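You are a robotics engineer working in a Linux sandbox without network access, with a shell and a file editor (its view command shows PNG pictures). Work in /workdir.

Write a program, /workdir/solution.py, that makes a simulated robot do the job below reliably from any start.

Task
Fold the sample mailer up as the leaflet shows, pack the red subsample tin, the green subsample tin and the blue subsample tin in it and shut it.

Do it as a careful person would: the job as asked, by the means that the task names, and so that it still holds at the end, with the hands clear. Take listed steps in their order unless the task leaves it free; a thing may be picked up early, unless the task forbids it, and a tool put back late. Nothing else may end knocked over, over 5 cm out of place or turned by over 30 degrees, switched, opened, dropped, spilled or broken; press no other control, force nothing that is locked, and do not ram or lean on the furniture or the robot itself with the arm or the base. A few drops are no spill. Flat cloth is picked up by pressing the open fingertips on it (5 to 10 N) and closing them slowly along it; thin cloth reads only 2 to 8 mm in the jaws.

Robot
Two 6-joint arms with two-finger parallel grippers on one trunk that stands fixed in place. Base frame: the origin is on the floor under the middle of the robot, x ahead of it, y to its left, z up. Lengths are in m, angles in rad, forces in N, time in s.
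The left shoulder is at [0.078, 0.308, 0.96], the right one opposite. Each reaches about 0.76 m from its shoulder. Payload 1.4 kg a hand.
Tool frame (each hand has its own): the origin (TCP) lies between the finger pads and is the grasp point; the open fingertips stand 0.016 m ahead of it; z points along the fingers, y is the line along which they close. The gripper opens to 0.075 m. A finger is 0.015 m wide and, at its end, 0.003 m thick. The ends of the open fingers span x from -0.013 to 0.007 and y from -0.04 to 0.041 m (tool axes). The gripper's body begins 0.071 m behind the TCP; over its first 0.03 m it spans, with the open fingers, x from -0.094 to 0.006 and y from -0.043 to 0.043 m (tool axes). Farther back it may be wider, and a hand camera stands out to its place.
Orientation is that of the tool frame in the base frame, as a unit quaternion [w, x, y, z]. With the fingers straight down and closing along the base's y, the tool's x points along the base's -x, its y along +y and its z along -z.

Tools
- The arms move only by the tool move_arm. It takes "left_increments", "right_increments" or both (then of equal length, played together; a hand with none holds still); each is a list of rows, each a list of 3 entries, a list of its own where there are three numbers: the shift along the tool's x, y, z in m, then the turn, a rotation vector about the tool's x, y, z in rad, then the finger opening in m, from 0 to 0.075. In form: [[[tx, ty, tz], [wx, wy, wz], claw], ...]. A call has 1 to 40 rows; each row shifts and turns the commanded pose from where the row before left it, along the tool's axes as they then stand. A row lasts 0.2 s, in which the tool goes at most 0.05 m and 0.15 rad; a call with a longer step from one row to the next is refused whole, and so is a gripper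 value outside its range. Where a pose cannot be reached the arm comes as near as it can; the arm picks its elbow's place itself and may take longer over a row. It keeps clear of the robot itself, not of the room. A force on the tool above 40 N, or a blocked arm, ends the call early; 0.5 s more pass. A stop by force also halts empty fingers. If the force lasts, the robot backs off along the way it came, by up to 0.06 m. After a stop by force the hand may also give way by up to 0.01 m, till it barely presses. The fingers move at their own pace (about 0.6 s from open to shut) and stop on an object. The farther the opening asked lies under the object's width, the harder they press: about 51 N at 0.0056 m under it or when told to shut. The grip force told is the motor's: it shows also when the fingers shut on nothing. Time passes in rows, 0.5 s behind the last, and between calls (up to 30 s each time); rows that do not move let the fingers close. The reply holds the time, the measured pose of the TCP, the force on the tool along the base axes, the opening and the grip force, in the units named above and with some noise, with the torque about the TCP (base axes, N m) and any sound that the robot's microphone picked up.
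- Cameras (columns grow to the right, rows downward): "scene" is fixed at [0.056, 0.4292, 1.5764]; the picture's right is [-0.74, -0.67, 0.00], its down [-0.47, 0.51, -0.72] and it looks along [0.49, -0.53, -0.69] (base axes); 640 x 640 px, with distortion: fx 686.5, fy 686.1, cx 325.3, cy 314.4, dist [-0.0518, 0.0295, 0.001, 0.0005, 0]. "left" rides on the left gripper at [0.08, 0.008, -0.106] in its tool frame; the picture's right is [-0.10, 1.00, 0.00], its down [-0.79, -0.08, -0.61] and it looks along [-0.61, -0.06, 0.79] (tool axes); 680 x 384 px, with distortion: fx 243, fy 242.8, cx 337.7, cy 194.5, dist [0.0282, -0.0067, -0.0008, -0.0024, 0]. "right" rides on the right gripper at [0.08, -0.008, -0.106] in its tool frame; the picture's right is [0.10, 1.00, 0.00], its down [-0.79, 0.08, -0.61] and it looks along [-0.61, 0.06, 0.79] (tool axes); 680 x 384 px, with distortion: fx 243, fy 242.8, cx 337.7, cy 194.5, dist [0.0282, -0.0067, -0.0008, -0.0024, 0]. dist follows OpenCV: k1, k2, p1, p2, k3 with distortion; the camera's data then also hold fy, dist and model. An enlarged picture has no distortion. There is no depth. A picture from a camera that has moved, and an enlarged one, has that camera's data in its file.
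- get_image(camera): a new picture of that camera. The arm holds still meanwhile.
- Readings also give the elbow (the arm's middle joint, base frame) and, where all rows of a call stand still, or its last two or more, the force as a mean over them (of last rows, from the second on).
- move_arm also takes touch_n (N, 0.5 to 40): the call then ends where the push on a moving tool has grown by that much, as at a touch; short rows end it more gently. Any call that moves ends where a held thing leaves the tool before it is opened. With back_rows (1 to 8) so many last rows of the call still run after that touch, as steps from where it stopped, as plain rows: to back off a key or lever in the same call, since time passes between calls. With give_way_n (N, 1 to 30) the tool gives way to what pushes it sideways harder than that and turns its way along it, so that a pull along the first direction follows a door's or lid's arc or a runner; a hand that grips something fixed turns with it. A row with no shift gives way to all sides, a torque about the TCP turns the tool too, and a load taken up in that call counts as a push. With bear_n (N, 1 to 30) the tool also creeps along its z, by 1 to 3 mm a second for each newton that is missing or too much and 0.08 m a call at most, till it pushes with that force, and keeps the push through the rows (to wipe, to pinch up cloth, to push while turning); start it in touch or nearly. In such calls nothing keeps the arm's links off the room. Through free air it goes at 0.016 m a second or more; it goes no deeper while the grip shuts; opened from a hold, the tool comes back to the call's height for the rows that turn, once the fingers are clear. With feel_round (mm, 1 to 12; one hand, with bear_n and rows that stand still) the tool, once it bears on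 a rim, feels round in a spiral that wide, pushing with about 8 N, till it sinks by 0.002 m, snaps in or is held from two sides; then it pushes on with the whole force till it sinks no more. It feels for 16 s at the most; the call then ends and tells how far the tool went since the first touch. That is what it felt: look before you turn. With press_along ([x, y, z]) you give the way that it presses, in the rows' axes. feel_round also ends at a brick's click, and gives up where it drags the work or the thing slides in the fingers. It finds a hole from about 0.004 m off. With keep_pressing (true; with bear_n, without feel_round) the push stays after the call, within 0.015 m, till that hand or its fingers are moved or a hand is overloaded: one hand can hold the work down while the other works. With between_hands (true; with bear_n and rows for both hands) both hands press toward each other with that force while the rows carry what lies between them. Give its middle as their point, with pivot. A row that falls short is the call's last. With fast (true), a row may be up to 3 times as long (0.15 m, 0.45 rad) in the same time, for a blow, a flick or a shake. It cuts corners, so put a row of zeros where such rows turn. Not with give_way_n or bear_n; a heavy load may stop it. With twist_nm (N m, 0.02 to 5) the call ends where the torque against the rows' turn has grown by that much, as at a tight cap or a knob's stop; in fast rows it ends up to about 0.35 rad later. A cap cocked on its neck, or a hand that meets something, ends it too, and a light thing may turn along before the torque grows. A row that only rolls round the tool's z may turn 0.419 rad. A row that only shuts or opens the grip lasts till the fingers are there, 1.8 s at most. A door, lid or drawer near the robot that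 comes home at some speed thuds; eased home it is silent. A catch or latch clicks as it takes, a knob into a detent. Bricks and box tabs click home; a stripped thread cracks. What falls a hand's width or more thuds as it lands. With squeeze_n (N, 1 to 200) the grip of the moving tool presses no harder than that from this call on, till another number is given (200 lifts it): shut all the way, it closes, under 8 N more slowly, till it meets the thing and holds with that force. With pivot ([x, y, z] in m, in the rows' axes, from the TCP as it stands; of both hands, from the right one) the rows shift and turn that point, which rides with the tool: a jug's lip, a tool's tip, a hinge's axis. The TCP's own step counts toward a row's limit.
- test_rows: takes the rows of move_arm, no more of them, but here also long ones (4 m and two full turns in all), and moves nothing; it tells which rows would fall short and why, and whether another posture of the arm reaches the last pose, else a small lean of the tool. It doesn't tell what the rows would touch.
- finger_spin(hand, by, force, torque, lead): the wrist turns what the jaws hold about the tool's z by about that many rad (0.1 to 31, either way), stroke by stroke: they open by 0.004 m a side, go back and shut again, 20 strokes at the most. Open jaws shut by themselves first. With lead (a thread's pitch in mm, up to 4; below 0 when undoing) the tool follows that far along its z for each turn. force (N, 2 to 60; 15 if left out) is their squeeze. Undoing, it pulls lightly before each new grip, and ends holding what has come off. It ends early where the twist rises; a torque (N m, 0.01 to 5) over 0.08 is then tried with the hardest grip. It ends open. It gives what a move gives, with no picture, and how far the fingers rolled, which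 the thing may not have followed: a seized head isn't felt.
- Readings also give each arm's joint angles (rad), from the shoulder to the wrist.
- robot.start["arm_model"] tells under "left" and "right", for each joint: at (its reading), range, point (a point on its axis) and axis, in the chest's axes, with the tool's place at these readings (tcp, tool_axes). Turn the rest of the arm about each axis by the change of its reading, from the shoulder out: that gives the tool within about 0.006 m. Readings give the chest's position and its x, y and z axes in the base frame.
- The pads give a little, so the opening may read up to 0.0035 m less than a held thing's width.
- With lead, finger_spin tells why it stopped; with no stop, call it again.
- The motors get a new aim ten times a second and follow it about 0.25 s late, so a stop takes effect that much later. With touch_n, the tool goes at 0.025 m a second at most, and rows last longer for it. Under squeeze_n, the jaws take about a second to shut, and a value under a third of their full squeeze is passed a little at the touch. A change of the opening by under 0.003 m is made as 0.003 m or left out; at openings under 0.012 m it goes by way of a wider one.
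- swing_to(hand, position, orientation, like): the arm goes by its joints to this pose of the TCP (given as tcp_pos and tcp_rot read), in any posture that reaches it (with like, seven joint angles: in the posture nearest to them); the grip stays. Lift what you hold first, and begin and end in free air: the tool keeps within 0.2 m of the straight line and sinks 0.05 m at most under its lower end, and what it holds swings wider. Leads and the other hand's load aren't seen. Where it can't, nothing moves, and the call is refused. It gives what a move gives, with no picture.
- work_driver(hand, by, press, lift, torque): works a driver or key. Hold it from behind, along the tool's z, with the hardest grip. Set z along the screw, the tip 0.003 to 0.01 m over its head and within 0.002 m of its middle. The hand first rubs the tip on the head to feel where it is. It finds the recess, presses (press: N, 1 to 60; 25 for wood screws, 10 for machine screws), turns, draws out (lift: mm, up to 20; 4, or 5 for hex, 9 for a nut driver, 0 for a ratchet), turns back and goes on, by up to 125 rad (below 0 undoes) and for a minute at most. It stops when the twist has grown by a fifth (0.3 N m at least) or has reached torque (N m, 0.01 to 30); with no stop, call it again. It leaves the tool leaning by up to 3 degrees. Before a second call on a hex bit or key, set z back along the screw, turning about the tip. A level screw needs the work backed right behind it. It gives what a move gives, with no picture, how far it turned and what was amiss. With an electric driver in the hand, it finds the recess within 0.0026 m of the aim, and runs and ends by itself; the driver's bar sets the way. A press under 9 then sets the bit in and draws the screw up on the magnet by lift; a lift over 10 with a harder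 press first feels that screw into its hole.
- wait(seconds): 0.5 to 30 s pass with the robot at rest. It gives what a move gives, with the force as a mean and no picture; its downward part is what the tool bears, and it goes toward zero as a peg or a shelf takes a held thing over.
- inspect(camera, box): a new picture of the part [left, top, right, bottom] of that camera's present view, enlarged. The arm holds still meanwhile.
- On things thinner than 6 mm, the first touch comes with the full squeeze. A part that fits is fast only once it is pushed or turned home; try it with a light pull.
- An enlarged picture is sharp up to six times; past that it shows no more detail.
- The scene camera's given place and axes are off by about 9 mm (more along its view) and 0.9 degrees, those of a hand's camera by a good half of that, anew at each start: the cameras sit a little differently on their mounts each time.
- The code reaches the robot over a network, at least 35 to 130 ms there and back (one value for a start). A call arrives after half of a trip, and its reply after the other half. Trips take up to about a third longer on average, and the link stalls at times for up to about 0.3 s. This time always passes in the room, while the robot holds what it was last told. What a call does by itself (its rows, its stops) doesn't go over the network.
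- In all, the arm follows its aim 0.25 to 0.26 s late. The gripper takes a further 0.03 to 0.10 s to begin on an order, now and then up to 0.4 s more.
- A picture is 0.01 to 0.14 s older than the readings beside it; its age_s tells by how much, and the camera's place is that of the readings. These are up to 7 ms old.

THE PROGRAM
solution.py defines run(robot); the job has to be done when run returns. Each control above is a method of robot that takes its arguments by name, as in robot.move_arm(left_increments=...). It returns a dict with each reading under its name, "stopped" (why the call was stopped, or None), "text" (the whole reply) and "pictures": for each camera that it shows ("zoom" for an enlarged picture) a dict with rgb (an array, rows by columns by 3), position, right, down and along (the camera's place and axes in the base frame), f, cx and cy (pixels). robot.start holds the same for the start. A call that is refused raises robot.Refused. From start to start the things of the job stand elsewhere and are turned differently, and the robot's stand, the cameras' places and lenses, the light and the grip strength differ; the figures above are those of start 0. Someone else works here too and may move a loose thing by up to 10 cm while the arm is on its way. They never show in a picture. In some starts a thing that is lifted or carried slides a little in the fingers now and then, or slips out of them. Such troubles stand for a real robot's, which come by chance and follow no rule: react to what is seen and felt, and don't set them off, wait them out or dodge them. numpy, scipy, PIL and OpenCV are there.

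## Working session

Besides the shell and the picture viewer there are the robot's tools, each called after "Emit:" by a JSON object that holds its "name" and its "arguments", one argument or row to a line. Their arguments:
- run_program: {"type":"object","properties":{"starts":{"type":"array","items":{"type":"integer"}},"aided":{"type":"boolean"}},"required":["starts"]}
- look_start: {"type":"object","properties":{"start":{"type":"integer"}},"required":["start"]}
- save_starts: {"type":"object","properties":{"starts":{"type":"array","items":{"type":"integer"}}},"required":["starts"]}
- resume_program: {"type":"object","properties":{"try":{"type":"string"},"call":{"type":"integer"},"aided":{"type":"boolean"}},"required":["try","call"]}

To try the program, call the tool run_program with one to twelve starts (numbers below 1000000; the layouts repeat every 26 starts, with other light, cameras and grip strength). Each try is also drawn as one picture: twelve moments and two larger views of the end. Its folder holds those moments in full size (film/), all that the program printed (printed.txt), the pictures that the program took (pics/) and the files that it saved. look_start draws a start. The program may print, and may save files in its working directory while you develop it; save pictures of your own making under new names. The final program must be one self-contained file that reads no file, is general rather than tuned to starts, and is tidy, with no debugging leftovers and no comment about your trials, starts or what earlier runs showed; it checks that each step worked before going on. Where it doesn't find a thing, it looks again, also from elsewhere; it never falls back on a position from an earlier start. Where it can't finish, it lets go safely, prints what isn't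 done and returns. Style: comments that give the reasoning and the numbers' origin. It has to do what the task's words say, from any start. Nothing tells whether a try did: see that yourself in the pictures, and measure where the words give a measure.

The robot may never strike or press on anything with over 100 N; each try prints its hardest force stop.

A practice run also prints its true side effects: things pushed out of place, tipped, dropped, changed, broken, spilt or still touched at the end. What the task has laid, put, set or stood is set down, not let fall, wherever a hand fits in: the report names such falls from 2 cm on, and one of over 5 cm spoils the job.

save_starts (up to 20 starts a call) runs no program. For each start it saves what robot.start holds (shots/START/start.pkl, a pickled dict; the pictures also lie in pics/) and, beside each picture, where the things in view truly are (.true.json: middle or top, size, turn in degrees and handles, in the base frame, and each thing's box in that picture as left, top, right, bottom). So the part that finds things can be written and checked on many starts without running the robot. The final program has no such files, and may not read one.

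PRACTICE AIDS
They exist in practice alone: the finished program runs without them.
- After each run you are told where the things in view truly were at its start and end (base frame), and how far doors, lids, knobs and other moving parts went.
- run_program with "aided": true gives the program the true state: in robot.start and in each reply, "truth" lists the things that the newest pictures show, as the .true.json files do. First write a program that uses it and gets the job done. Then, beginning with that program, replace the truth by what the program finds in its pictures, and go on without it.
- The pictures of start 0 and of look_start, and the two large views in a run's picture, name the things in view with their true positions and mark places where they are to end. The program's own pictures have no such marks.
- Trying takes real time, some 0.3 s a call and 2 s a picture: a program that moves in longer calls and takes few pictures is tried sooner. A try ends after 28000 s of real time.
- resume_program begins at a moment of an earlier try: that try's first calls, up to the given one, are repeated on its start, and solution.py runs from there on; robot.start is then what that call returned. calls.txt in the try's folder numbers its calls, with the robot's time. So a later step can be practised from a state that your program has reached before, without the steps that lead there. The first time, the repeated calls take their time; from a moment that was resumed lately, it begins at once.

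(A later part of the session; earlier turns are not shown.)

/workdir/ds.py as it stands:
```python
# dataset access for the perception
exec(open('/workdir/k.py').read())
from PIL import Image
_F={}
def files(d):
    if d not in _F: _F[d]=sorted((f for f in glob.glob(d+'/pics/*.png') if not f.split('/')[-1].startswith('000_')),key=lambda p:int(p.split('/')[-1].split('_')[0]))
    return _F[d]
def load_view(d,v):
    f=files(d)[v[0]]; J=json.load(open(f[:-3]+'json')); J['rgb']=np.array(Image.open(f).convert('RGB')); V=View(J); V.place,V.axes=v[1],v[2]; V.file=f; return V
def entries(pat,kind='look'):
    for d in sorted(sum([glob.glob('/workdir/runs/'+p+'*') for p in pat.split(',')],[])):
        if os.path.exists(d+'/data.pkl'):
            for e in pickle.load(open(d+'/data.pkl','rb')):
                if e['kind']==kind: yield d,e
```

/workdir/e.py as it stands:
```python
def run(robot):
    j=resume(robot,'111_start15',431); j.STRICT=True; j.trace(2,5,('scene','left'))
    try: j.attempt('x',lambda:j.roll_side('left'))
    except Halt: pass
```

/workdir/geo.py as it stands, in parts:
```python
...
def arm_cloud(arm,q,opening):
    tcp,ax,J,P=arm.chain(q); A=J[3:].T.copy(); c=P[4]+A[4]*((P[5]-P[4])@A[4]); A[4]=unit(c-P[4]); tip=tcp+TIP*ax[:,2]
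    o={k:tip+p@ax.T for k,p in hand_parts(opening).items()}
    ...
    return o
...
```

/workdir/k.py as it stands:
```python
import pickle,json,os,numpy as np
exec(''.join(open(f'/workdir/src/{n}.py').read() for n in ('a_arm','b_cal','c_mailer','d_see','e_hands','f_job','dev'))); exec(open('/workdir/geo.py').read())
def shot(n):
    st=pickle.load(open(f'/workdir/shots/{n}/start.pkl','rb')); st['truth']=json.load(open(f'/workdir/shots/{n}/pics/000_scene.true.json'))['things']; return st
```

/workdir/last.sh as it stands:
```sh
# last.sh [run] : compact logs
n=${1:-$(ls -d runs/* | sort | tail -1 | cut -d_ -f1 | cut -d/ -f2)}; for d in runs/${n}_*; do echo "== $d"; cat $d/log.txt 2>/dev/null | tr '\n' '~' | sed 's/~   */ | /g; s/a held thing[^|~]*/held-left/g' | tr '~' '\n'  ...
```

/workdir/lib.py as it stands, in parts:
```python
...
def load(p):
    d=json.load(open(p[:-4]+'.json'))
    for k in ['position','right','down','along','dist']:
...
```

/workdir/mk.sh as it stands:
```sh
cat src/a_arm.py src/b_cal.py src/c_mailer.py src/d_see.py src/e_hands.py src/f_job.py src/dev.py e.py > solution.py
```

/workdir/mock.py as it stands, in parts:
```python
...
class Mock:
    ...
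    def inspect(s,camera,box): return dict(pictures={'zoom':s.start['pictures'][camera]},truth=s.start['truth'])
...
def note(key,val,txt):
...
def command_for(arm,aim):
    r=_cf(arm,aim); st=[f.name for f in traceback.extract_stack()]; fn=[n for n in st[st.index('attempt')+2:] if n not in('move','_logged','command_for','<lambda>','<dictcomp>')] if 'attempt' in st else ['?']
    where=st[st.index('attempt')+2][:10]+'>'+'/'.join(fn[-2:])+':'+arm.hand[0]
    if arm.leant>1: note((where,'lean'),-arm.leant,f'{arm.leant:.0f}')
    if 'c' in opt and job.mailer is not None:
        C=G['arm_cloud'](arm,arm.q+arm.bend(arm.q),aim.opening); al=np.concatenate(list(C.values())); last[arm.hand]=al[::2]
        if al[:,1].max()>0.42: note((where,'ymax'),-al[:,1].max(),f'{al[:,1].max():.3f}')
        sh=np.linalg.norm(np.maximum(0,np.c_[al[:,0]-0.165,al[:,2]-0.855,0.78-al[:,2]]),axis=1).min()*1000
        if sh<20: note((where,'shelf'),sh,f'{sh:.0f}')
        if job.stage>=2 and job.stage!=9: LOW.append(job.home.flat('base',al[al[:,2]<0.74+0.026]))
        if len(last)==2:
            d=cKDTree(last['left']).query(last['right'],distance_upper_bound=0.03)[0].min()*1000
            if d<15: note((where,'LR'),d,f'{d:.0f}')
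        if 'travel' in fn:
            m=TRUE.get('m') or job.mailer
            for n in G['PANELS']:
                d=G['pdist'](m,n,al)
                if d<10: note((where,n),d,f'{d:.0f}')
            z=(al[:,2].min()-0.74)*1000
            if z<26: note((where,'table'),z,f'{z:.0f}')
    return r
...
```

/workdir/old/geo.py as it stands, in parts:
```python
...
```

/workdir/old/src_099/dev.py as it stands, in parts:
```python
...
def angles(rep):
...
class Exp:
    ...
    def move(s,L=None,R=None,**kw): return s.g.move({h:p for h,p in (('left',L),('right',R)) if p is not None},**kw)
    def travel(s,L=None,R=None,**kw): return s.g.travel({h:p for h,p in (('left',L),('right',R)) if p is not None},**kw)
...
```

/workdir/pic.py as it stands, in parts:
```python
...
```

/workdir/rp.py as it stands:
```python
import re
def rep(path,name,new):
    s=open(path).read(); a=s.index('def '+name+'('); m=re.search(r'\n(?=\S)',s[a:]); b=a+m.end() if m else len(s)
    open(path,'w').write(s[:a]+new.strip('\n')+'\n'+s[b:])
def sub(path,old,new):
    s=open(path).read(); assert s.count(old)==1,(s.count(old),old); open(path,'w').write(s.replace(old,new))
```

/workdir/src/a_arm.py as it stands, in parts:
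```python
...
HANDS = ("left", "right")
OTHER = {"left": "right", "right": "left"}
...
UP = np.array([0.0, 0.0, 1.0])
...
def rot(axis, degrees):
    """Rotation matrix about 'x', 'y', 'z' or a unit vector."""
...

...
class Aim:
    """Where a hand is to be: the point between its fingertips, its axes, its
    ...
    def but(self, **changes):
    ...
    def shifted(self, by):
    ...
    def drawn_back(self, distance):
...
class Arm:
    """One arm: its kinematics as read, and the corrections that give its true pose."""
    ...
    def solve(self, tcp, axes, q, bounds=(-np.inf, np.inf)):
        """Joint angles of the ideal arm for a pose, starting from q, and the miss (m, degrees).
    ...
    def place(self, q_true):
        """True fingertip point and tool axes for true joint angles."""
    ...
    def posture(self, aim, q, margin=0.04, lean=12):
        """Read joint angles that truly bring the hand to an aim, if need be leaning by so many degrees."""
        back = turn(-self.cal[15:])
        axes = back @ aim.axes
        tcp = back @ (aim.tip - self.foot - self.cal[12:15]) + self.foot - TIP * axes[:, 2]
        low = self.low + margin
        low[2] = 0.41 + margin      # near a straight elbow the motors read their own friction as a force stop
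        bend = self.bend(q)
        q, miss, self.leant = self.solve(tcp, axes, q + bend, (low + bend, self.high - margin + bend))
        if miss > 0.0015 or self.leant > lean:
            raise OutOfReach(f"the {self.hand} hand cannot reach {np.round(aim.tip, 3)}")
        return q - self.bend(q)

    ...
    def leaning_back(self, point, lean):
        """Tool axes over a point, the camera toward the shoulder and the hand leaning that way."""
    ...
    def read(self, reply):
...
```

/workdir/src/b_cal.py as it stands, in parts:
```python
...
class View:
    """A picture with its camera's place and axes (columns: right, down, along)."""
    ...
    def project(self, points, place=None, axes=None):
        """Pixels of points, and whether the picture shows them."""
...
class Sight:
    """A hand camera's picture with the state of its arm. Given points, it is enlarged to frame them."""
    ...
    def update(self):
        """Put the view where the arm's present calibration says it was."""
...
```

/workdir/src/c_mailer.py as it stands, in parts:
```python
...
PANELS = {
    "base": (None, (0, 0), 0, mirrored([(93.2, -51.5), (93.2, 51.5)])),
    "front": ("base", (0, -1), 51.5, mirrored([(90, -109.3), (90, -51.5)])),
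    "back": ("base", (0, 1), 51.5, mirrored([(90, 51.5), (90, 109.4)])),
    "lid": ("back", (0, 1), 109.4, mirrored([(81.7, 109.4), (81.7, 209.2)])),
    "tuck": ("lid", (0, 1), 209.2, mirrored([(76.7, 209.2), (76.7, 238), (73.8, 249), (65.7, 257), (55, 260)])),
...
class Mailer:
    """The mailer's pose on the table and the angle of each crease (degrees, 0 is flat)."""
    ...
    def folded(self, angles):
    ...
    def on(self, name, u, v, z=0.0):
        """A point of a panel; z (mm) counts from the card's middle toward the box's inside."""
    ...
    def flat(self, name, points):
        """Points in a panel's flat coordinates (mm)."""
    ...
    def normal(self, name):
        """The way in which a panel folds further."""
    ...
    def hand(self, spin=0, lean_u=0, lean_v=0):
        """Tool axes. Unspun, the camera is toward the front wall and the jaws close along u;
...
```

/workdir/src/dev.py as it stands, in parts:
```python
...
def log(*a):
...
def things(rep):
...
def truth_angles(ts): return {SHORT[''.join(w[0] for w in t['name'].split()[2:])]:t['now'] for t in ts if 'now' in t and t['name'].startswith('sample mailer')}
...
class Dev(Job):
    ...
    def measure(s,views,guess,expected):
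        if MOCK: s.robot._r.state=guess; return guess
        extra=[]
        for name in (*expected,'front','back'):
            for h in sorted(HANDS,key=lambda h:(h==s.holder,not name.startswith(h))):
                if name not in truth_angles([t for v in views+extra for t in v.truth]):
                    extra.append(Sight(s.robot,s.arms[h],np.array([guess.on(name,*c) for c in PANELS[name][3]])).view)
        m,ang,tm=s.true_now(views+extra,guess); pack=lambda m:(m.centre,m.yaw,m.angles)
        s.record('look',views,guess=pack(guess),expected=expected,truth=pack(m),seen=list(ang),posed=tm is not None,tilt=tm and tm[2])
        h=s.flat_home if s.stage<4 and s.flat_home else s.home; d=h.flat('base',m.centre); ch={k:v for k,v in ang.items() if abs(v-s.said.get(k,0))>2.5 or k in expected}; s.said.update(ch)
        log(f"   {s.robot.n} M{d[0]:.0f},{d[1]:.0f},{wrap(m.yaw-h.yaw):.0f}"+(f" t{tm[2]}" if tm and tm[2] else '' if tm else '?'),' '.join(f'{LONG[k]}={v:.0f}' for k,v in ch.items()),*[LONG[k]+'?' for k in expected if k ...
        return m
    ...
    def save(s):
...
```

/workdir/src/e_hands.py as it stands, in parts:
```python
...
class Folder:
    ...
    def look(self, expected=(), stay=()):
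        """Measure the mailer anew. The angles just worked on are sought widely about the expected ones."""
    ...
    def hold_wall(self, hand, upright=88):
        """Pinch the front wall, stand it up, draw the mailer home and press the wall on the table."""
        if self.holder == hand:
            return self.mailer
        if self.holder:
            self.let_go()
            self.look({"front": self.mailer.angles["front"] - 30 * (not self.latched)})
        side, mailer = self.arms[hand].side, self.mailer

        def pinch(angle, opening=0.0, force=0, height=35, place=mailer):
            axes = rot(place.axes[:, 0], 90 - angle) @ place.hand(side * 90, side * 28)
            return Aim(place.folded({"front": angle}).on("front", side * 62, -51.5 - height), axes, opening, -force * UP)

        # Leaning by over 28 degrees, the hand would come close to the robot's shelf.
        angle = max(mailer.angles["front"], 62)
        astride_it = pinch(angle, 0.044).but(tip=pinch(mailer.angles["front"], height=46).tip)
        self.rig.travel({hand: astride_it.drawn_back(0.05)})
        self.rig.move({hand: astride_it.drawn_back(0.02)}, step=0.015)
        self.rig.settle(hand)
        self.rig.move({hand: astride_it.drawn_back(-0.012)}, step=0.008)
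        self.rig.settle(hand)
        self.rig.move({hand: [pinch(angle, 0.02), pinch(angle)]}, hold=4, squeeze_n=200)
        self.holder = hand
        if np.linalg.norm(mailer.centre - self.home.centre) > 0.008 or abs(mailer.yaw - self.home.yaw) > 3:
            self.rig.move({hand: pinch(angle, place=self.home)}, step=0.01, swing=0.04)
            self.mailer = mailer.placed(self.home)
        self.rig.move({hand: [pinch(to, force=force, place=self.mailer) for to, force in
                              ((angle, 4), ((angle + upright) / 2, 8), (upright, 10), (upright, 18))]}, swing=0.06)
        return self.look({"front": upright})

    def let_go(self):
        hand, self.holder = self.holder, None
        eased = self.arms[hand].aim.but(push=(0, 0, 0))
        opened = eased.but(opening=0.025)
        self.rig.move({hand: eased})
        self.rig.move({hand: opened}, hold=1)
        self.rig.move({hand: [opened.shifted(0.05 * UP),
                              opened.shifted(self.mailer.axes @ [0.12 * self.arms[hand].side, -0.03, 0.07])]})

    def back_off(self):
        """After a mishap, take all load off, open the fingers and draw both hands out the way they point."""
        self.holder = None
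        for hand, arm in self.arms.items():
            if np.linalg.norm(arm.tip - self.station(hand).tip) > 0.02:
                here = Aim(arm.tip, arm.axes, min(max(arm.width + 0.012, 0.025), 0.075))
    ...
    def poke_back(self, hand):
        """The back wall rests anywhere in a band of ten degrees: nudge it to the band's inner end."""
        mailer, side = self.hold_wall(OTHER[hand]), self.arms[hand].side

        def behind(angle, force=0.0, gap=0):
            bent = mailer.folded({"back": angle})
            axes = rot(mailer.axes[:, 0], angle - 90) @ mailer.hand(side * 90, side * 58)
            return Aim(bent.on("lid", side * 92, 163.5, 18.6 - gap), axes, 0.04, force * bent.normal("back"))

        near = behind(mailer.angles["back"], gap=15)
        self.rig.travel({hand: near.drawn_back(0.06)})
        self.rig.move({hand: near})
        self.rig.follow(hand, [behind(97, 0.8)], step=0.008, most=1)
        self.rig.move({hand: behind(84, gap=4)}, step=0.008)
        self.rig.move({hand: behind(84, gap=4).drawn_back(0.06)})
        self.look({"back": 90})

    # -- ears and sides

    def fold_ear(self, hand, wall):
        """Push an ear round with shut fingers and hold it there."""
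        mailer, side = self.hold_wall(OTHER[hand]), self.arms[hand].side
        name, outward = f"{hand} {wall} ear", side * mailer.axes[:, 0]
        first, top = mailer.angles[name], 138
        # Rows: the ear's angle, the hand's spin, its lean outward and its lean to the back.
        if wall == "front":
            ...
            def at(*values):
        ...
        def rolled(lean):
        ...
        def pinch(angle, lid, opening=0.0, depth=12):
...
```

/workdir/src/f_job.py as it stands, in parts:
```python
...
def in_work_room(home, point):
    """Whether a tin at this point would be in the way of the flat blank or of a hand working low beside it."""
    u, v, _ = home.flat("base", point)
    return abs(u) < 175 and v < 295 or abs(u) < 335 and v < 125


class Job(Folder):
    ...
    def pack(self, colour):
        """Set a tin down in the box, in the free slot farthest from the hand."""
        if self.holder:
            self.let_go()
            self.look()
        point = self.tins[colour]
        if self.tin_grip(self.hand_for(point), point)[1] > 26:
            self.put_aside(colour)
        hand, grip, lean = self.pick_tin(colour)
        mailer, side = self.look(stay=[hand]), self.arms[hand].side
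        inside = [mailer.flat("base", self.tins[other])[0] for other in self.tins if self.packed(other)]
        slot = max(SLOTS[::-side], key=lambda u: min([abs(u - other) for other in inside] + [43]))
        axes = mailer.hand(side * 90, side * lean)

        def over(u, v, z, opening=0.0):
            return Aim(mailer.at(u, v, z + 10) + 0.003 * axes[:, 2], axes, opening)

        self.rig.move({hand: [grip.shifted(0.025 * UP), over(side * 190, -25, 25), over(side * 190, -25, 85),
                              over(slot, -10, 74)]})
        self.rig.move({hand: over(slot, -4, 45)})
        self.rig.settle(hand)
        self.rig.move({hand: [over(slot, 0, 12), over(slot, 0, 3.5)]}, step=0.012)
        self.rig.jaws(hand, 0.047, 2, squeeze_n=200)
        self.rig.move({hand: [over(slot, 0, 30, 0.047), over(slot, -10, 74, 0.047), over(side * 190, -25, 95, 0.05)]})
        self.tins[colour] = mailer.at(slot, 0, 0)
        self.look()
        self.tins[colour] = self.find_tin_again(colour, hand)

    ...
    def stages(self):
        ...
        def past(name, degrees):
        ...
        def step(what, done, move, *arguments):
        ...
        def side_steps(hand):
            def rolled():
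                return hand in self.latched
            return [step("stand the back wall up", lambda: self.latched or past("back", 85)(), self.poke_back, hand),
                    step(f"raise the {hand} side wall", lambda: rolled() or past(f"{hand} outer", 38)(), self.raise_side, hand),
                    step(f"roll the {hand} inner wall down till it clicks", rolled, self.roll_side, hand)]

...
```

View /workdir/v/m.png

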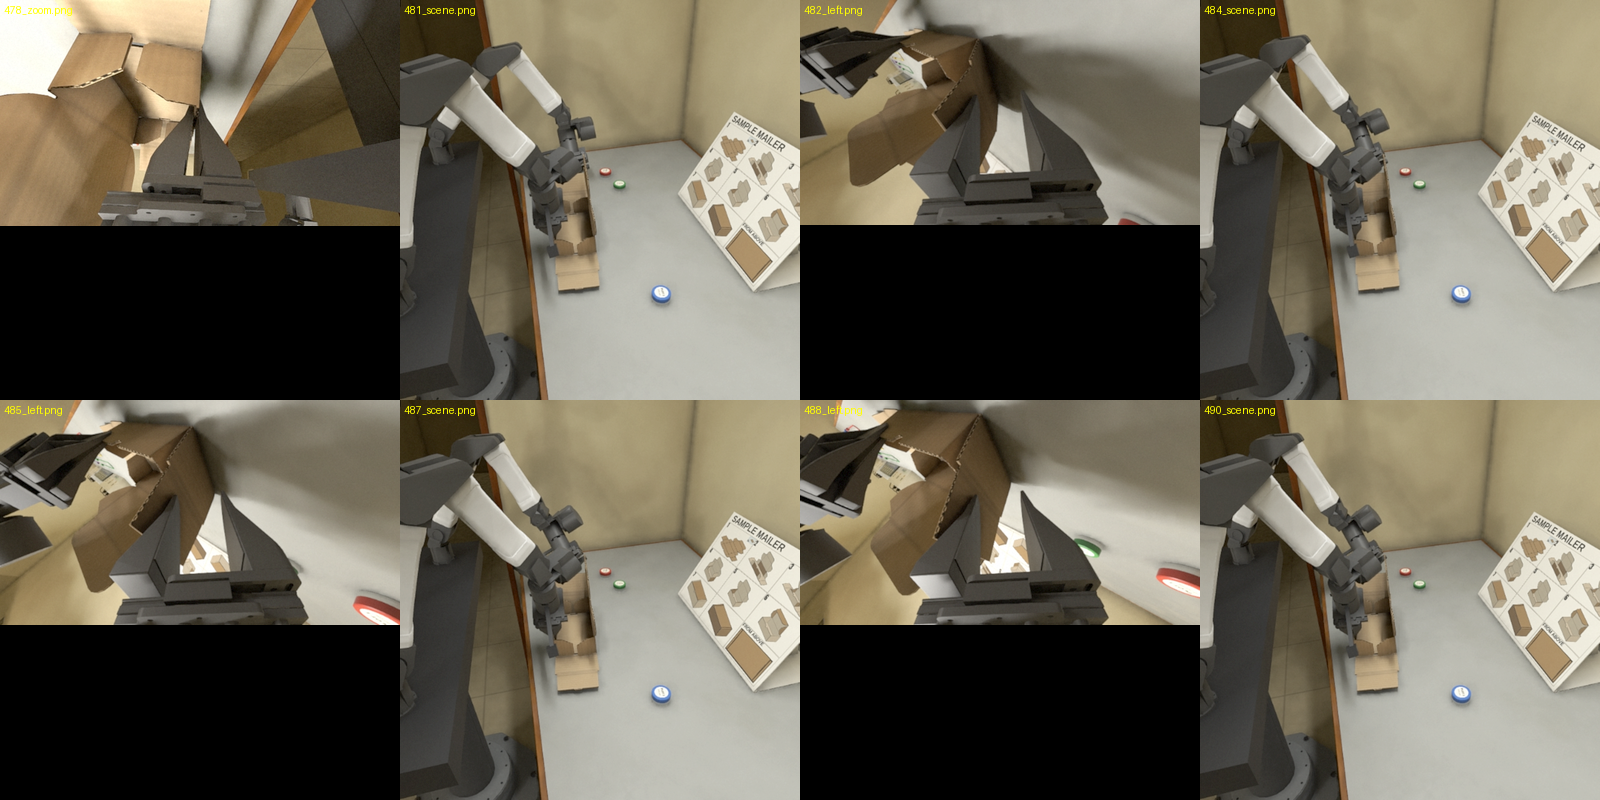

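```bash
cd /workdir && cat geo.py | head -40; python3 - <<'E'
exec(open('ds.py').read())
from scipy.spatial import cKDTree
d=pickle.load(open('runs/111_start15/state_431.pkl','rb')); e=[e for _,e in entries('113')][-1]
A={h:Arm(d['start'],h) for h in HANDS}; C={}
for h in HANDS:
    vars(A[h]).update(d['arms'][h]); tip,ax,w=e['hands'][h]; q=A[h].posture(Aim(tip,ax,w),A[h].q); C[h]=arm_cloud(A[h],q,w)
for a in C['left']:
    print(a,{b:round(cKDTree(C['left'][a]).query(C['right'][b])[0].min()*1000) for b in C['right']})
E
```

```text
# hand / link point clouds for offline clearance checks
_HC={}
def hand_parts(opening):
    k=round(opening*500)
    if k not in _HC:
        w=k; P={}
        def box(x0,x1,y0,y1,b0,b1,d=7):
            g=np.array(np.meshgrid(*[np.linspace(a,b,max(2,int(abs(b-a)/d)+1)) for a,b in ((x0,x1),(y0,y1),(b0,b1))])).reshape(3,-1).T
            return g[np.isin(g[:,0],(x0,x1))|np.isin(g[:,1],(y0,y1))|np.isin(g[:,2],(b0,b1))]
        def fin(bs): return np.unique(np.concatenate([box(np.interp(b,(0,40,60),(-6,-40,-94)),6,s*w,s*(w+np.interp(b,(0,20,40,55),(2.5,7,12.5,22))),b,b,6) for b in bs for s in (1,-1)]),axis=0)
        P['tip']=fin(range(0,28,4)); P['fing']=fin(range(30,56,5))
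        P['body']=np.r_[box(-94,6,-43,43,60,100,10),box(-94,6,-w-27,w+27,55,70,10)]
        P['cam']=np.r_[box(-10,80,-12,12,132,140,12),box(72,104,-20,20,118,150,10)]
        _HC[k]={n:p*[1,1,-1]/1000 for n,p in P.items()}
    return _HC[k]
def cyl(a,b,r,n=12):
    d=unit(b-a); e=unit(np.cross(d,[0.3,0.5,0.8])); f=np.cross(d,e); t=np.linspace(0,6.283,n,endpoint=False)
    ring=r*(np.outer(np.cos(t),e)+np.outer(np.sin(t),f))
    return np.concatenate([a+k*(b-a)+ring for k in np.linspace(0,1,2+int(np.linalg.norm(b-a)/0.018))])
def arm_cloud(arm,q,opening):
    tcp,ax,J,P=arm.chain(q); A=J[3:].T.copy(); c=P[4]+A[4]*((P[5]-P[4])@A[4]); A[4]=unit(c-P[4]); tip=tcp+TIP*ax[:,2]
    o={k:tip+p@ax.T for k,p in hand_parts(opening).items()}
    o['link']=np.concatenate([cyl(c+0.036*A[4],c-0.076*A[4],0.032),cyl(P[3]-0.036*A[3],P[3]+0.036*A[3],0.032),cyl(c,c+ax[:,2]*0.09,0.031),cyl(P[3],P[3]+0.6*(P[2]-P[3]),0.035)])
    return o
_OUT={n:(np.array(PANELS[n][3],float),unit(np.roll(np.array(PANELS[n][3],float),-1,0)-np.array(PANELS[n][3],float))) for n in PANELS}
def pdist(m,name,p):
    f=m.flat(name,p); cs,al=_OUT[name]; keep=abs(f[:,2])<25
    if not keep.any(): return 25
    f=f[keep]; off=f[:,None,:2]-cs
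    d=np.maximum(0,-(al[:,0]*off[...,1]-al[:,1]*off[...,0]).min(1)); return np.hypot(d,np.maximum(0,abs(f[:,2])-1.4)).min()
tip {'tip': 109, 'fing': 76, 'body': 66, 'cam': 180, 'link': 112}
fing {'tip': 96, 'fing': 50, 'body': 37, 'cam': 151, 'link': 81}
body {'tip': 81, 'fing': 32, 'body': 20, 'cam': 121, 'link': 48}
cam {'tip': 133, 'fing': 77, 'body': 58, 'cam': 151, 'link': 81}
link {'tip': 116, 'fing': 53, 'body': 36, 'cam': 117, 'link': 9}
```

```bash
cd /workdir && python3 - <<'E'
exec(open('rp.py').read())
sub('src/e_hands.py',"""        def pinch(angle, opening=0.0, force=0, height=35, place=mailer):
            axes = rot(place.axes[:, 0], 90 - angle) @ place.hand(side * 90, side * 28)
            return Aim(place.folded({"front": angle}).on("front", side * 62, -51.5 - height), axes, opening, -force * UP)
""","""        def pinch(angle, opening=0.0, force=0, height=39, place=mailer):
            axes = rot(place.axes[:, 0], 90 - angle) @ place.hand(side * 90, side * 38)
            return Aim(place.folded({"front": angle}).on("front", side * 59, -51.5 - height), axes, opening, -force * UP)
""")
sub('src/e_hands.py',"""pinch(mailer.angles["front"], height=46).tip)""","""pinch(mailer.angles["front"], height=48).tip)""")
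sub('src/e_hands.py',"""        opened = eased.but(opening=0.025)
        self.rig.move({hand: eased})
        self.rig.move({hand: opened}, hold=1)
""","""        # Till a side has latched, the wall springs outward and would push the mailer off the outer finger.
        opened = eased.but(opening=0.025) if self.latched else eased.but(opening=0.04).shifted(-0.016 * self.mailer.axes[:, 1])
        self.rig.move({hand: eased})
        self.rig.move({hand: opened}, step=0.006, hold=1)
""")
s=open('src/e_hands.py').read()
a=s.index('        """The back wall rests anywhere'); b=s.index("    # -- ears and sides")
s=s[:a]+'''        """Nudge the back wall, which rests anywhere in a band of ten degrees, to just short of upright.

        Further out, its ear would stand in the inner wall's way; further in, the lid's wing would.
        """
        side = self.arms[hand].side

        def behind(angle, force=0.0, gap=0):
            bent = mailer.folded({"back": angle})
            axes = rot(mailer.axes[:, 0], angle - 90) @ mailer.hand(side * 90, side * 58)
            return Aim(bent.on("lid", side * 92, 163.5, 18.6 - gap), axes, 0.04, force * bent.normal("back"))

        for goal in (88, 91, 94):
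            mailer = self.hold_wall(OTHER[hand])
            near = behind(mailer.angles["back"], gap=15)
            self.rig.travel({hand: near.drawn_back(0.06)})
            self.rig.move({hand: near})
            self.rig.move({hand: behind(goal, 0.6)}, step=0.006)
            self.rig.move({hand: behind(80, gap=4)}, step=0.008)
            self.rig.move({hand: behind(80, gap=4).drawn_back(0.06)})
            if self.look({"back": 87}).angles["back"] >= 83:
                return

'''+s[b:]
open('src/e_hands.py','w').write(s)
sub('src/f_job.py',"""            return [step("stand the back wall up", lambda: self.latched or past("back", 85)(), self.poke_back, hand),
                    step(f"raise the {hand} side wall", lambda: rolled() or past(f"{hand} outer", 38)(), self.raise_side, hand),
""","""            return [step(f"raise the {hand} side wall", lambda: rolled() or past(f"{hand} outer", 38)(), self.raise_side, hand),
                    step("stand the back wall up", lambda: self.latched or past("back", 83)(), self.poke_back, hand),
""")
sub('mock.py',"distance_upper_bound=0.03)[0].min()*1000\n            if d<15","distance_upper_bound=0.04)[0].min()*1000\n            if d<30")
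sub('src/dev.py',"""        for name in (*expected,'front','back'):
            for h in sorted(HANDS,key=lambda h:(h==s.holder,not name.startswith(h))):
                if name not in truth_angles([t for v in views+extra for t in v.truth]):
                    extra.append(Sight(s.robot,s.arms[h],np.array([guess.on(name,*c) for c in PANELS[name][3]])).view)
""","""        for name in (*expected,'front','back'):
            for h in sorted(HANDS,key=lambda h:(h==s.holder,not name.startswith(h)))[:2]:
                if name not in truth_angles([t for v in views+extra for t in v.truth]):
                    extra.append(Sight(s.robot,s.arms[h],np.array([guess.on(name,*c) for c in PANELS[name][3]])).view)
            if name not in truth_angles([t for v in views+extra for t in v.truth]):
                V=View(s.robot.start['pictures']['scene']); p=np.clip(V.project(np.mean([guess.on(name,*c) for c in PANELS[name][3]],0))[0],30,609)
                V.truth=things(s.robot.inspect(camera='scene',box=np.r_[p-28,p+28].astype(int).tolist())); extra.append(V)
""")
E
echo "def run(robot): j=begin(robot); j.STRICT=True; j.go()" > e.py; sh mk.sh; python3 mock.py 15,0,13 c | cut -c1-150
```

```text
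15 ok calls 479 time 863 rows 2770 pics 92
    crack_back>crack_back:r LR 20
    raise_fron>raise_front:r shelf 14, LR 17
    raise_fron>raise_front/crank:r LR 12
0 ok calls 501 time 901 rows 2907 pics 96
    crack_back>crack_back:r LR 20
    raise_fron>raise_front:r shelf 17, LR 17
    raise_fron>raise_front/crank:r LR 12
13 ok calls 509 time 914 rows 2950 pics 98
    put_aside>put_aside:l shelf 18
    crack_back>crack_back:r shelf 12, LR 20
    raise_fron>raise_front:r shelf 16, LR 16
    raise_fron>raise_front/crank:r LR 12
    raise_fron>stand_back/travel:r LR 28
    raise_back>raise_back:r lean 5, shelf 10
    pack>pack/pick_tin:l shelf 18
```

Emit:
{"name": "run_program", "arguments": {
  "starts": [15,14],
  "aided": true
}}

```text
start 15: the program ran to its end; ended at 663 s after 418 calls; force stops 0; side effects: mailer front is still touched; picture: runs/114_start15/film.png
truly, at the start (base frame, m): sample mailer middle [0.427, -0.042, 0.741], turned -97.0 degrees; subsample tin middle [0.498, 0.216, 0.749], turned -120.0 degrees; sample mailer inside top [0.431, -0.042, 0.743], turned -97.0 degrees; subsample tin middle [0.609, 0.157, 0.749], turned -179.0 degrees; subsample tin middle [0.563, -0.313, 0.749], turned -100.0 degrees; sample mailer left front ear middle [0.361, 0.079, 0.741], turned to -0.0 degrees (shut 90.0, open 0.0); sample mailer left inner wall middle [0.448, 0.144, 0.741], turned to -0.0 degrees (shut 90.0, open 0.0); sample mailer left wall top middle [0.445, 0.112, 0.741], turned to -0.0 degrees (shut 90.0, open 0.0); sample mailer left outer wall middle [0.441, 0.08, 0.741], turned to -0.0 degrees (shut 90.0, open 0.0); sample mailer right front ear middle [0.336, -0.144, 0.741], turned to -0.0 degrees (shut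 90.0, open 0.0); sample mailer front wall middle [0.347, -0.032, 0.741], turned to 0.0 degrees (shut 90.0, open 0.0); sample mailer right outer wall middle [0.413, -0.163, 0.741], turned to -0.0 degrees (shut 90.0, open 0.0); sample mailer left back ear middle [0.518, 0.061, 0.741], turned to 0.0 degrees (shut 90.0, open 0.0); sample mailer right wall top middle [0.409, -0.195, 0.741], turned to -0.0 degrees (shut 90.0, open 0.0); sample mailer right inner wall middle [0.406, -0.227, 0.741], turned to -0.0 degrees (shut 90.0, open 0.0); sample mailer right back ear middle [0.493, -0.162, 0.741], turned to 0.0 degrees (shut 90.0, open 0.0)
truly, at the end (base frame, m): sample mailer middle [0.423, -0.042, 0.742], turned -97.0 degrees; sample mailer inside top [0.427, -0.042, 0.743], turned -97.0 degrees; subsample tin middle [0.609, 0.157, 0.749], turned -179.0 degrees; subsample tin middle [0.563, -0.313, 0.749], turned -100.0 degrees; sample mailer right front ear middle [0.382, -0.129, 0.77], turned to 84.3 degrees (shut 90.0, open 0.0); sample mailer front wall middle [0.37, -0.035, 0.77], turned to 87.5 degrees (shut 90.0, open 0.0); sample mailer left lid wing middle [0.507, 0.051, 0.848], turned to 22.5 degrees (shut 90.0, open 0.0); sample mailer right outer wall middle [0.408, -0.163, 0.742], turned to 0.8 degrees (shut 90.0, open 0.0); sample mailer right wall top middle [0.404, -0.195, 0.742], turned to 0.3 degrees (shut 90.0, open 0.0); sample mailer right back ear middle [0.464, -0.159, 0.769], turned to 10.9 degrees (shut 90.0, open 0.0); sample mailer back wall middle [0.482, -0.049, 0.77], turned to 74.3 degrees (shut 90.0, open 0.0); sample mailer left wall top middle [0.438, 0.087, 0.791], turned to 37.7 degrees (shut 90.0, open 0.0); sample mailer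 left inner wall middle [0.435, 0.06, 0.802], turned to 73.4 degrees (shut 90.0, open 0.0); sample mailer right inner wall middle [0.401, -0.226, 0.749], turned to 12.3 degrees (shut 90.0, open 0.0); sample mailer left back ear middle [0.471, 0.047, 0.774], turned to 81.5 degrees (shut 90.0, open 0.0); sample mailer right lid wing middle [0.49, -0.153, 0.846], turned to 1.5 degrees (shut 90.0, open 0.0)
truly, parts that move: sample mailer left front ear turns from 90 (shut) to 0 (open) degrees: -0 at the start, -0 to 142.4 on the way, 84.5 at the end; sample mailer left inner wall turns from 90 (shut) to 0 (open) degrees: -0 at the start, -0 to 124.1 on the way, 73.4 at the end; sample mailer left wall top turns from 90 (shut) to 0 (open) degrees: -0 at the start, -1.2 to 69.4 on the way, 37.7 at the end; sample mailer left outer wall turns from 90 (shut) to 0 (open) degrees: -0 at the start, -0.1 to 90.5 on the way, 51.9 at the end; sample mailer right front ear turns from 90 (shut) to 0 (open) degrees: -0 at the start, -0 to 144.4 on the way, 84.3 at the end; sample mailer front wall turns from 90 (shut) to 0 (open) degrees: 0 at the start, 0 to 102.9 on the way, 87.5 at the end; sample mailer right outer wall turns from 90 (shut) to 0 (open) degrees: -0 at the start, -0.1 to 2.9 on the way, 0.8 at the end; sample mailer left back ear turns from 90 (shut) to 0 (open) degrees: 0 at the start, -29.6 to 139.5 on the way, 81.5 at the end

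start 14: the program ran to its end; ended at 849 s after 612 calls; force stops 0; side effects: plot tin1 on the floor; picture: runs/114_start14/film.png
truly, at the start (base frame, m): sample mailer middle [0.415, -0.036, 0.741], turned -94.0 degrees; subsample tin middle [0.647, 0.247, 0.749], turned -32.0 degrees; sample mailer inside top [0.419, -0.037, 0.743], turned -94.0 degrees; subsample tin middle [0.669, 0.095, 0.749], turned 157.0 degrees; subsample tin middle [0.541, -0.316, 0.749], turned -140.0 degrees; sample mailer right front ear middle [0.329, -0.143, 0.741], turned to -0.0 degrees (shut 90.0, open 0.0); sample mailer right wall top middle [0.405, -0.191, 0.741], turned to -0.0 degrees (shut 90.0, open 0.0); sample mailer right outer wall middle [0.407, -0.158, 0.741], turned to -0.0 degrees (shut 90.0, open 0.0); sample mailer right inner wall middle [0.402, -0.222, 0.741], turned to -0.0 degrees (shut 90.0, open 0.0); sample mailer right back ear middle [0.486, -0.154, 0.741], turned to 0.0 degrees (shut 90.0, open 0.0); sample mailer front wall middle [0.335, -0.031, 0.741], turned to -0.0 degrees (shut 90.0, open 0.0); sample mailer back wall middle [0.496, -0.042, 0.741], turned to -0.0 degrees (shut 90.0, open 0.0); sample mailer right lid wing middle [0.568, -0.15, 0.741], turned to 0.0 degrees (shut 90.0, open 0.0); sample mailer left front ear middle [0.344, 0.081, 0.741], turned to -0.0 degrees (shut 90.0, open 0.0); sample mailer lid middle [0.574, -0.047, 0.741], turned to -0.0 degrees (shut 90.0, open 0.0); sample mailer left outer wall middle [0.423, 0.086, 0.741], turned to -0.0 degrees (shut 90.0, open 0.0)
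truly, at the end (base frame, m): sample mailer middle [0.118, -0.375, 0.078], turned -94.0 degrees; sample mailer inside top [0.114, -0.374, 0.08], turned -94.0 degrees; subsample tin middle [0.409, -0.037, 0.749], turned 80.0 degrees; subsample tin middle [0.541, -0.316, 0.749], turned -140.0 degrees
truly, parts that move: sample mailer right front ear turns from 90 (shut) to 0 (open) degrees: -0 at the start, -0 to 147.6 on the way, 89.4 at the end; sample mailer right wall top turns from 90 (shut) to 0 (open) degrees: -0 at the start, -1.2 to 86.7 on the way, 83.7 at the end; sample mailer right outer wall turns from 90 (shut) to 0 (open) degrees: -0 at the start, -0.2 to 90.5 on the way, 89.6 at the end; sample mailer right inner wall turns from 90 (shut) to 0 (open) degrees: -0 at the start, -0 to 111.8 on the way, 95.5 at the end; sample mailer right back ear turns from 90 (shut) to 0 (open) degrees: 0 at the start, -56.3 to 138.5 on the way, 89.4 at the end; sample mailer front wall turns from 90 (shut) to 0 (open) degrees: -0 at the start, -0 to 107.9 on the way, 90 at the end; sample mailer back wall turns from 90 (shut) to 0 (open) degrees: -0 at the start, -0.1 to 156.1 on the way, 89.3 at the end; sample mailer right lid wing turns from 90 (shut) to 0 (open) degrees: 0 at the start, -22.8 to 28.6 on the way, -5.4 at the end
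```

```bash
cd /workdir && sh last.sh
```

```text
== runs/114_start14
0 find the mailer and the tins | cal [9.5 1.1] 0.6 miss 0.8 1.5 4.0 1.4 1.0 0.7 1.3 1.7
22 put the green tin aside | tin [0. 0.] 0 | tin [ 3. -2.] 0
38 slide the blank within reach | 48 M2,3,1 
48 calibrate the arms | cal [5.8 2.6] 0.34 miss 0.6 0.6 1.6 0.8 0.8 0.9 1.7 0.7 1.8 0.8 0.6 21.1
75 crease the left side flap | 90 M-0,-1,1 liw=14
90 crease the right side flap | 105 M-3,-1,1 riw=12
105 crease the front wall | 120 M-3,-3,1 fw=6
120 crease the back wall | 127 M-3,-3,1  | 141 M-2,-2,2 bw=30 fw=8
141 raise the front wall | 160 M-2,-2,2 fw=53
160 raise the back wall | 167 M-2,-2,2  | 189 M-1,-4,2 rlw=-18 l=5 bw=135 | 215 M-5,7,-1 rlw=-5 rbe=-28 bw? lbe?
215 fold the right back ear in | 227 M-11,-0,1 fw=88 bw=89 lbe=-27 l=-1 | 244 M-11,-0,1  rbe?
244 fold the right back ear in | 255 M-11,-0,-0 bw=78 rbe=81
255 fold the right front ear in | 269 M-11,-0,-0 rfe=86
269 fold the left back ear in | 284 M-5,21,-4  fw? | 296 M6,6,-1 fw=87 | 312 M6,7,-1 bw=89 lbe?
312 fold the left back ear in | 323 M5,7,-0 bw=79 lbe=81
323 fold the left front ear in | 337 M5,8,-0 lfe=82
337 raise the left side wall | 366 M4,9,-0  low? lwt? liw?
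366 stand the back wall up | 374 M4,9,-0 bw=90 lbe=86
374 roll the left inner wall down till it clicks | 393 M4,10,-0 lwt=98 lfe=89 low=88 liw=41 lbe=89 | STOP 397 row 1 (left hand): the held thing left the to | SOUND 401 click | 412 M5,7,1 t2 liw=94 low? lwt?
412 raise the right side wall | 427 M6,4,-1 lwt=85 fw? | 438 M-4,-3,-1 fw=89 | 466 M-5,-3,-1 rbe=85 row? rwt? riw?
466 roll the right inner wall down till it clicks | 497 M-5,-3,-1 rwt=80 riw=51 rfe=89 row=86 rbe=89 | STOP 500 row 3 (right hand): the held thing left the t | SOUND 503 click | 514 M-4,-4,-1 t1 riw=95 row? rwt?
514 open the lid wide | 523 M-4,-4,-1 l=-21
523 pack the red tin | 535 M-2,2,-0 rwt=84 row=90 | tin [-2.  0.] 0 | 552 M-2,2,-0  | 568 M-2,2,-0  | tin [-7.  0.] 0
569 pack the green tin | tin [-3.  1.] 0 | 583 M-2,2,-0  | SOUND 588 thud | 599 M373,-257,2 t132  | tin [-7. -6.] 0
600 pack the red tin | tin [-960. -622.] 90 | TROUBLE 604 the red tin stands out of reach pack/pick_tin | 612 M373,-257,2 t132 
calls 612 pics 213 time 848 real 726
== runs/114_start15
0 find the mailer and the tins | cal [4.6 2.3] 0.41 miss 0.5 0.7 0.7 0.5 0.7 0.6 0.8 0.6
22 put the red tin aside | tin [0. 0.] 0 | tin [-2. -1.] 0
38 calibrate the arms | cal [3.9 2.7] 0.36 miss 0.2 0.8 0.3 0.6 0.5 0.8 1.0 0.2 1.5 0.8 1.0 1.0
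65 crease the left side flap | 80 M7,3,-1 liw=12
80 crease the right side flap | 95 M7,3,-1 riw=12
95 crease the front wall | 110 M6,2,-1 fw=7
110 crease the back wall | 117 M7,2,-1  | 133 M8,2,0 bw=30 fw=9
133 raise the front wall | 150 M9,6,2 fw=49
150 raise the back wall | 157 M9,6,2  | 177 M9,-27,11 rlw=-10 l=4 bw=133 | 203 M4,-13,9 rlw=2 lbe=-14 bw? rbe?
203 fold the right back ear in | 213 M-11,4,2 fw=88 bw=83 l=-0 | 236 M-11,1,1 bw=88 rbe?
236 fold the right back ear in | 250 M-11,1,1  rbe?
250 fold the right front ear in | 264 M-11,1,1 rfe=85
264 fold the left back ear in | 279 M-2,26,-5 rbe=11 fw? | 291 M10,4,-1 fw=88 bw=80 | 303 M10,5,-1 bw=85 lbe=56
303 fold the left back ear in | 314 M9,5,-1 bw=74 lbe=82
314 fold the left front ear in | 328 M9,6,-1 lfe=83
328 raise the left side wall | 356 M9,6,-1  low? lwt? liw?
356 stand the back wall up | 364 M11,9,-3 bw=87
364 roll the left inner wall down till it clicks | 395 M10,10,-2 lwt=60 lfe=89 liw=75 low=88 lbe=88 llw=22 bw=72 | 415 M9,8,-1 bw=74 lfe=84 liw=73 low? lwt?
415 stand the back wall up | FAR 416 left hand out of reach, approached as far as the arm can row 16 (row 16: joint 4 at its end (1 is at the shoulder); short by 0.01 m and 0.07 rad) | TROUBLE 416 an arm fell short of its way poke_back/travel/_logged/move/send | 418 M9,8,-1 lwt=38 lbe=82
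calls 418 pics 121 time 663 real 531
```

```bash
cd /workdir && python3 - <<'E'
exec(open('ds.py').read())
np.set_printoptions(precision=1,suppress=True,linewidth=200)
d=pickle.load(open('runs/114_start15/state_415.pkl','rb'))
class R: start=d['start']
j=Job(R); vars(j).update({k:(Mailer(*v) if k in('home','mailer','flat_home') else v) for k,v in d['job'].items()})
for h,v in d['arms'].items(): vars(j.arms[h]).update(v); j.arms[h].aim=Aim(**v['aim'])
def send(poses,**k):
    A=j.arms['left']; q=np.array(d['arms']['left']['q'])
    for p in poses['left']:
        q=A.solve(p[0],p[1],q)[0]; print(np.degrees(q))
    raise SystemExit
j.rig.send=send; j.poke_back('left')
E
python3 pic.py 114_start14 583,599 680
```

```text
[  8.9  11.4 100.2  61.3  78.4   7.4]
[ 9.4 15.7 95.2 63.1 75.1  0.8]
[ 9.5 19.8 90.1 65.  71.8 -5.8]
[  9.7  23.9  85.1  66.8  68.5 -12.3]
[  9.8  28.   80.1  68.6  65.1 -18.9]
[  9.9  32.   75.1  70.5  61.8 -25.5]
[ 10.1  36.1  70.   72.3  58.5 -32. ]
[ 10.2  40.2  65.   74.1  55.2 -38.6]
[ 10.3  44.3  60.   76.   51.9 -45.2]
[ 10.5  48.4  55.   77.8  48.6 -51.8]
[ 10.6  52.4  49.9  79.6  45.2 -58.3]
[ 10.8  56.5  44.9  81.5  41.9 -64.9]
[ 10.9  60.6  39.9  83.3  38.6 -71.5]
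[ 11.   64.6  34.9  85.1  35.3 -78. ]
[ 11.1  67.4  31.1  86.8  33.3 -82.2]
[ 11.2  68.3  30.3  86.8  32.3 -84. ]
[ 11.2  68.6  30.   86.8  32.  -84.6]
```

View /workdir/v/m.png

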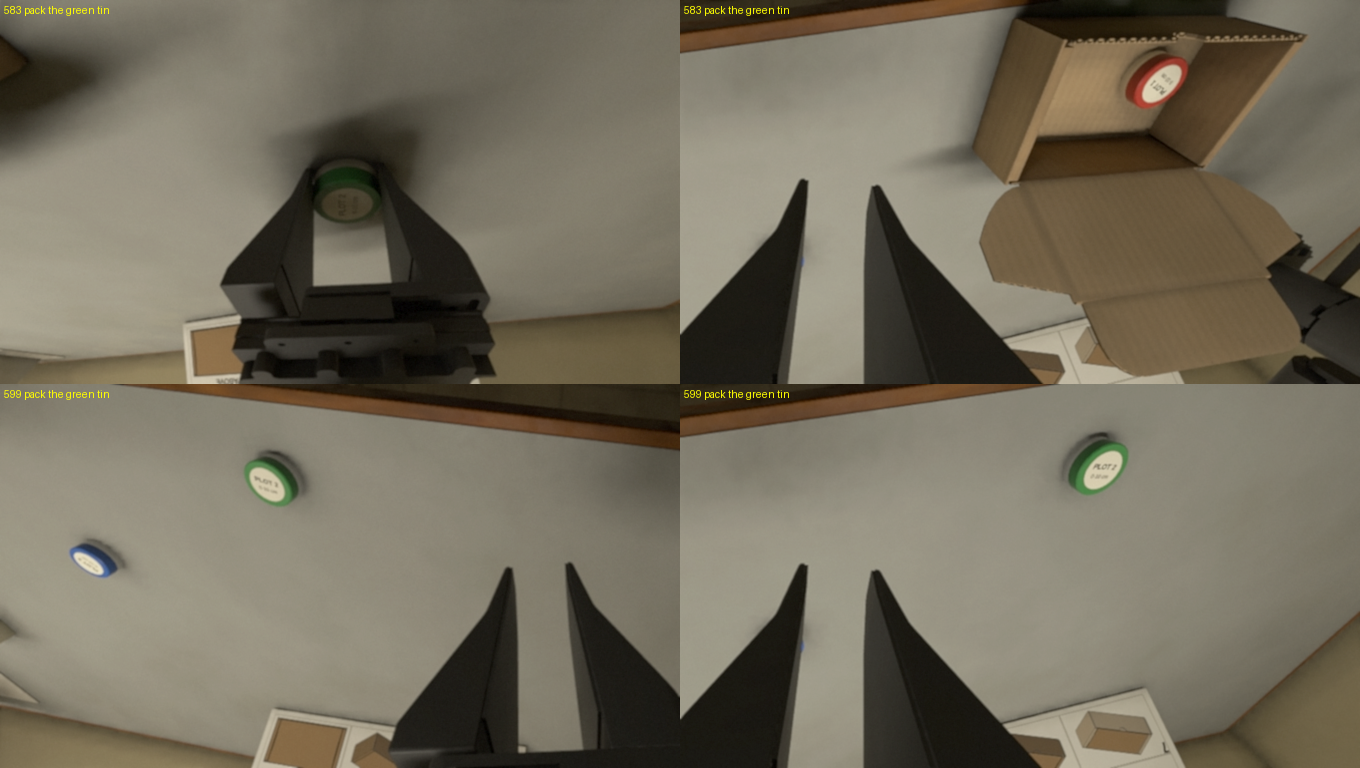

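```bash
cd /workdir && python3 - <<'E'
exec(open('rp.py').read())
sub('src/a_arm.py',"""        low = self.low + margin
        low[2] = 0.41 + margin      # near a straight elbow the motors read their own friction as a force stop
        bend = self.bend(q)
        q, miss, self.leant = self.solve(tcp, axes, q + bend, (low + bend, self.high - margin + bend))
""","""        low, high = self.low + margin, self.high - margin
        low[2] = 0.41 + margin      # near a straight elbow the motors read their own friction as a force stop
        high[3] -= 0.045            # and there the arm model's 6 mm of error make this much at the wrist
        bend = self.bend(q)
        q, miss, self.leant = self.solve(tcp, axes, q + bend, (low + bend, high + bend))
""")
sub('src/e_hands.py',"""        # Till a side has latched, the wall springs outward and would push the mailer off the outer finger.
        opened = eased.but(opening=0.025) if self.latched else eased.but(opening=0.04).shifted(-0.016 * self.mailer.axes[:, 1])
        self.rig.move({hand: eased})
        self.rig.move({hand: opened}, step=0.006, hold=1)
""","""        opened = eased.but(opening=0.028)
        self.rig.move({hand: eased})
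        self.rig.move({hand: opened}, hold=1)
""")
sub('src/e_hands.py',"""            self.let_go()
            self.look({"front": self.mailer.angles["front"] - 30 * (not self.latched)})
""","""            self.let_go()
""")
sub('src/e_hands.py',"""                              opened.shifted(self.mailer.axes @ [0.12 * self.arms[hand].side, -0.03, 0.07])]})
""","""                              opened.shifted(self.mailer.axes @ [0.12 * self.arms[hand].side, -0.03, 0.07])]})
        if self.latched:
            self.look()
        else:       # the wall springs outward and pushes the mailer back off the outer finger
            self.mailer = Mailer(self.mailer.at(0, 18, 0), self.mailer.yaw, self.mailer.angles)
            self.look({"front": 60})
""")
sub('src/e_hands.py',"""            self.let_go()
            self.look()
        mailer = self.mailer
""","""            self.let_go()
        mailer = self.mailer
""")
sub('src/f_job.py',"""            self.let_go()
            self.look()
""","""            self.let_go()
""")
sub('src/e_hands.py','side * 92, 163.5, 18.6 - gap','side * 72, 163.5, 18.6 - gap')
sub('src/e_hands.py','(88, 91, 94)','(85, 88, 91)')
sub('src/e_hands.py','self.look({"back": 87}).angles["back"] >= 83','self.look({"back": 85}).angles["back"] >= 81')
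sub('src/e_hands.py',"""            self.rig.move({hand: behind(80, gap=4)}, step=0.008)
            self.rig.move({hand: behind(80, gap=4).drawn_back(0.06)})""","""            self.rig.move({hand: behind(80, gap=6)}, step=0.008)
            self.rig.move({hand: behind(80, gap=6).drawn_back(0.085)})""")
sub('src/e_hands.py',"""            self.rig.travel({hand: near.drawn_back(0.06)})
            self.rig.move({hand: near})
""","""            self.rig.travel({hand: near.drawn_back(0.085)})
            self.rig.move({hand: near})
""")
sub('src/f_job.py','past("back", 83)','past("back", 81)')
sub('src/f_job.py',"""        self.rig.move({hand: [grip.shifted(0.025 * UP), over(side * 190, -25, 25), over(side * 190, -25, 85),
                              over(slot, -10, 74)]})
""","""        # Round the lid's wing before the hand turns, and low for as long as can be, lest the tin slip out.
        u, v, _ = mailer.flat("base", grip.tip)
        way = [mailer.at(side * max(side * u, 225), v, 42), mailer.at(side * 225, -30, 42)]
        self.rig.move({hand: [grip.shifted(0.032 * UP), *(Aim(tip, self.arms[hand].leaning_back(tip, lean), 0) for tip in way),
                              over(side * 190, -25, 45), over(side * 150, -20, 80), over(slot, -10, 74)]})
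""")
sub('src/f_job.py',"return abs(u) < 175 and v < 295 or","return abs(u) < 175 and v < 295 or abs(u) < 205 and v < 230 or")
sub('mock.py',"""        if 'travel' in fn:
""","""        if 'pack' in st and 'travel' not in fn:
            for n in G['PANELS']:
                d=G['pdist'](job.mailer,n,al)
                if d<10 and n!='base': note((where,n),d,f'{d:.0f}')
        if 'travel' in fn:
""")
E
sh mk.sh; python3 mock.py 15,14,0,13,16 c | cut -c1-250 | grep -v "raise_fron\|crack_back"
```

```text
15 ok calls 480 time 868 rows 2793 pics 92
    pack>pack/let_go:l front 0, left front ear 5, left outer 6, left top 2, left inner 1
    pack>pack:l lid 6, tuck 9, back 8
    pack>pack:r lid 7
14 ok calls 479 time 867 rows 2790 pics 92
    pack>pack/let_go:l front 0, left front ear 5, left outer 6, left top 2, left inner 1
    pack>pack:l lid 5, front 9, back 7, tuck 8, left inner 10, left wing 9
    pack>pack:r lid 7
0 ok calls 502 time 906 rows 2926 pics 96
    pack>pack/let_go:l front 0, left front ear 5, left outer 6, left top 2, left inner 1
    pack>pack:l back 9, lid 6, tuck 10
    pack>pack:r lid 7, tuck 9
13 ok calls 510 time 918 rows 2969 pics 98
    put_aside>put_aside:l shelf 18
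    raise_back>raise_back:r lean 5, shelf 10
    pack>pack/let_go:l front 0, left front ear 5, left outer 6, left top 2, left inner 1
    pack>pack/pick_tin:l shelf 18
    pack>pack:l lid 7, tuck 8
    pack>pack:r lid 7
16 ok calls 533 time 973 rows 3189 pics 102
    pack>pack/let_go:l front 0, left front ear 5, left outer 6, left top 2, left inner 1
    pack>pack:l lid 7, tuck 9
    pack>pack:r lid 7
```

```bash
cd /workdir && sed -i 's/"front", side \* 59,/"front", side * 56,/' src/e_hands.py && cat > /tmp/c.py <<'E'
exec(open('/workdir/ds.py').read())
E=list(entries('106,108,111,114')); print(len(E))
pick=[('114_start14',160),('114_start14',255),('114_start14',366),('114_start15',177),('114_start15',291),('106_start0',230),('106_start13',200),('114_start14',523)]
rows=[]
for r,c in pick:
    d,e=min(((d,e) for d,e in E if r in d),key=lambda x:abs(x[1]['call']-c)); row=[]
    for v in e['views']:
        V=load_view(d,v); I=cv2.GaussianBlur(V.rgb,(0,0),1)+2; a=np.log(I[...,0]/I[...,1]); b=np.log(I[...,1]/I[...,2])
        f=np.dstack([a*500+40,b*400+40,0*a+60]).clip(0,255).astype(np.uint8)
        row+=[cv2.resize(x,(400,226),interpolation=cv2.INTER_AREA) for x in (V.picture['rgb'],f)]
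    rows.append(np.hstack(row))
Image.fromarray(np.vstack(rows)).save('v/m.png')
E
python3 /tmp/c.py
```

```text
144
```

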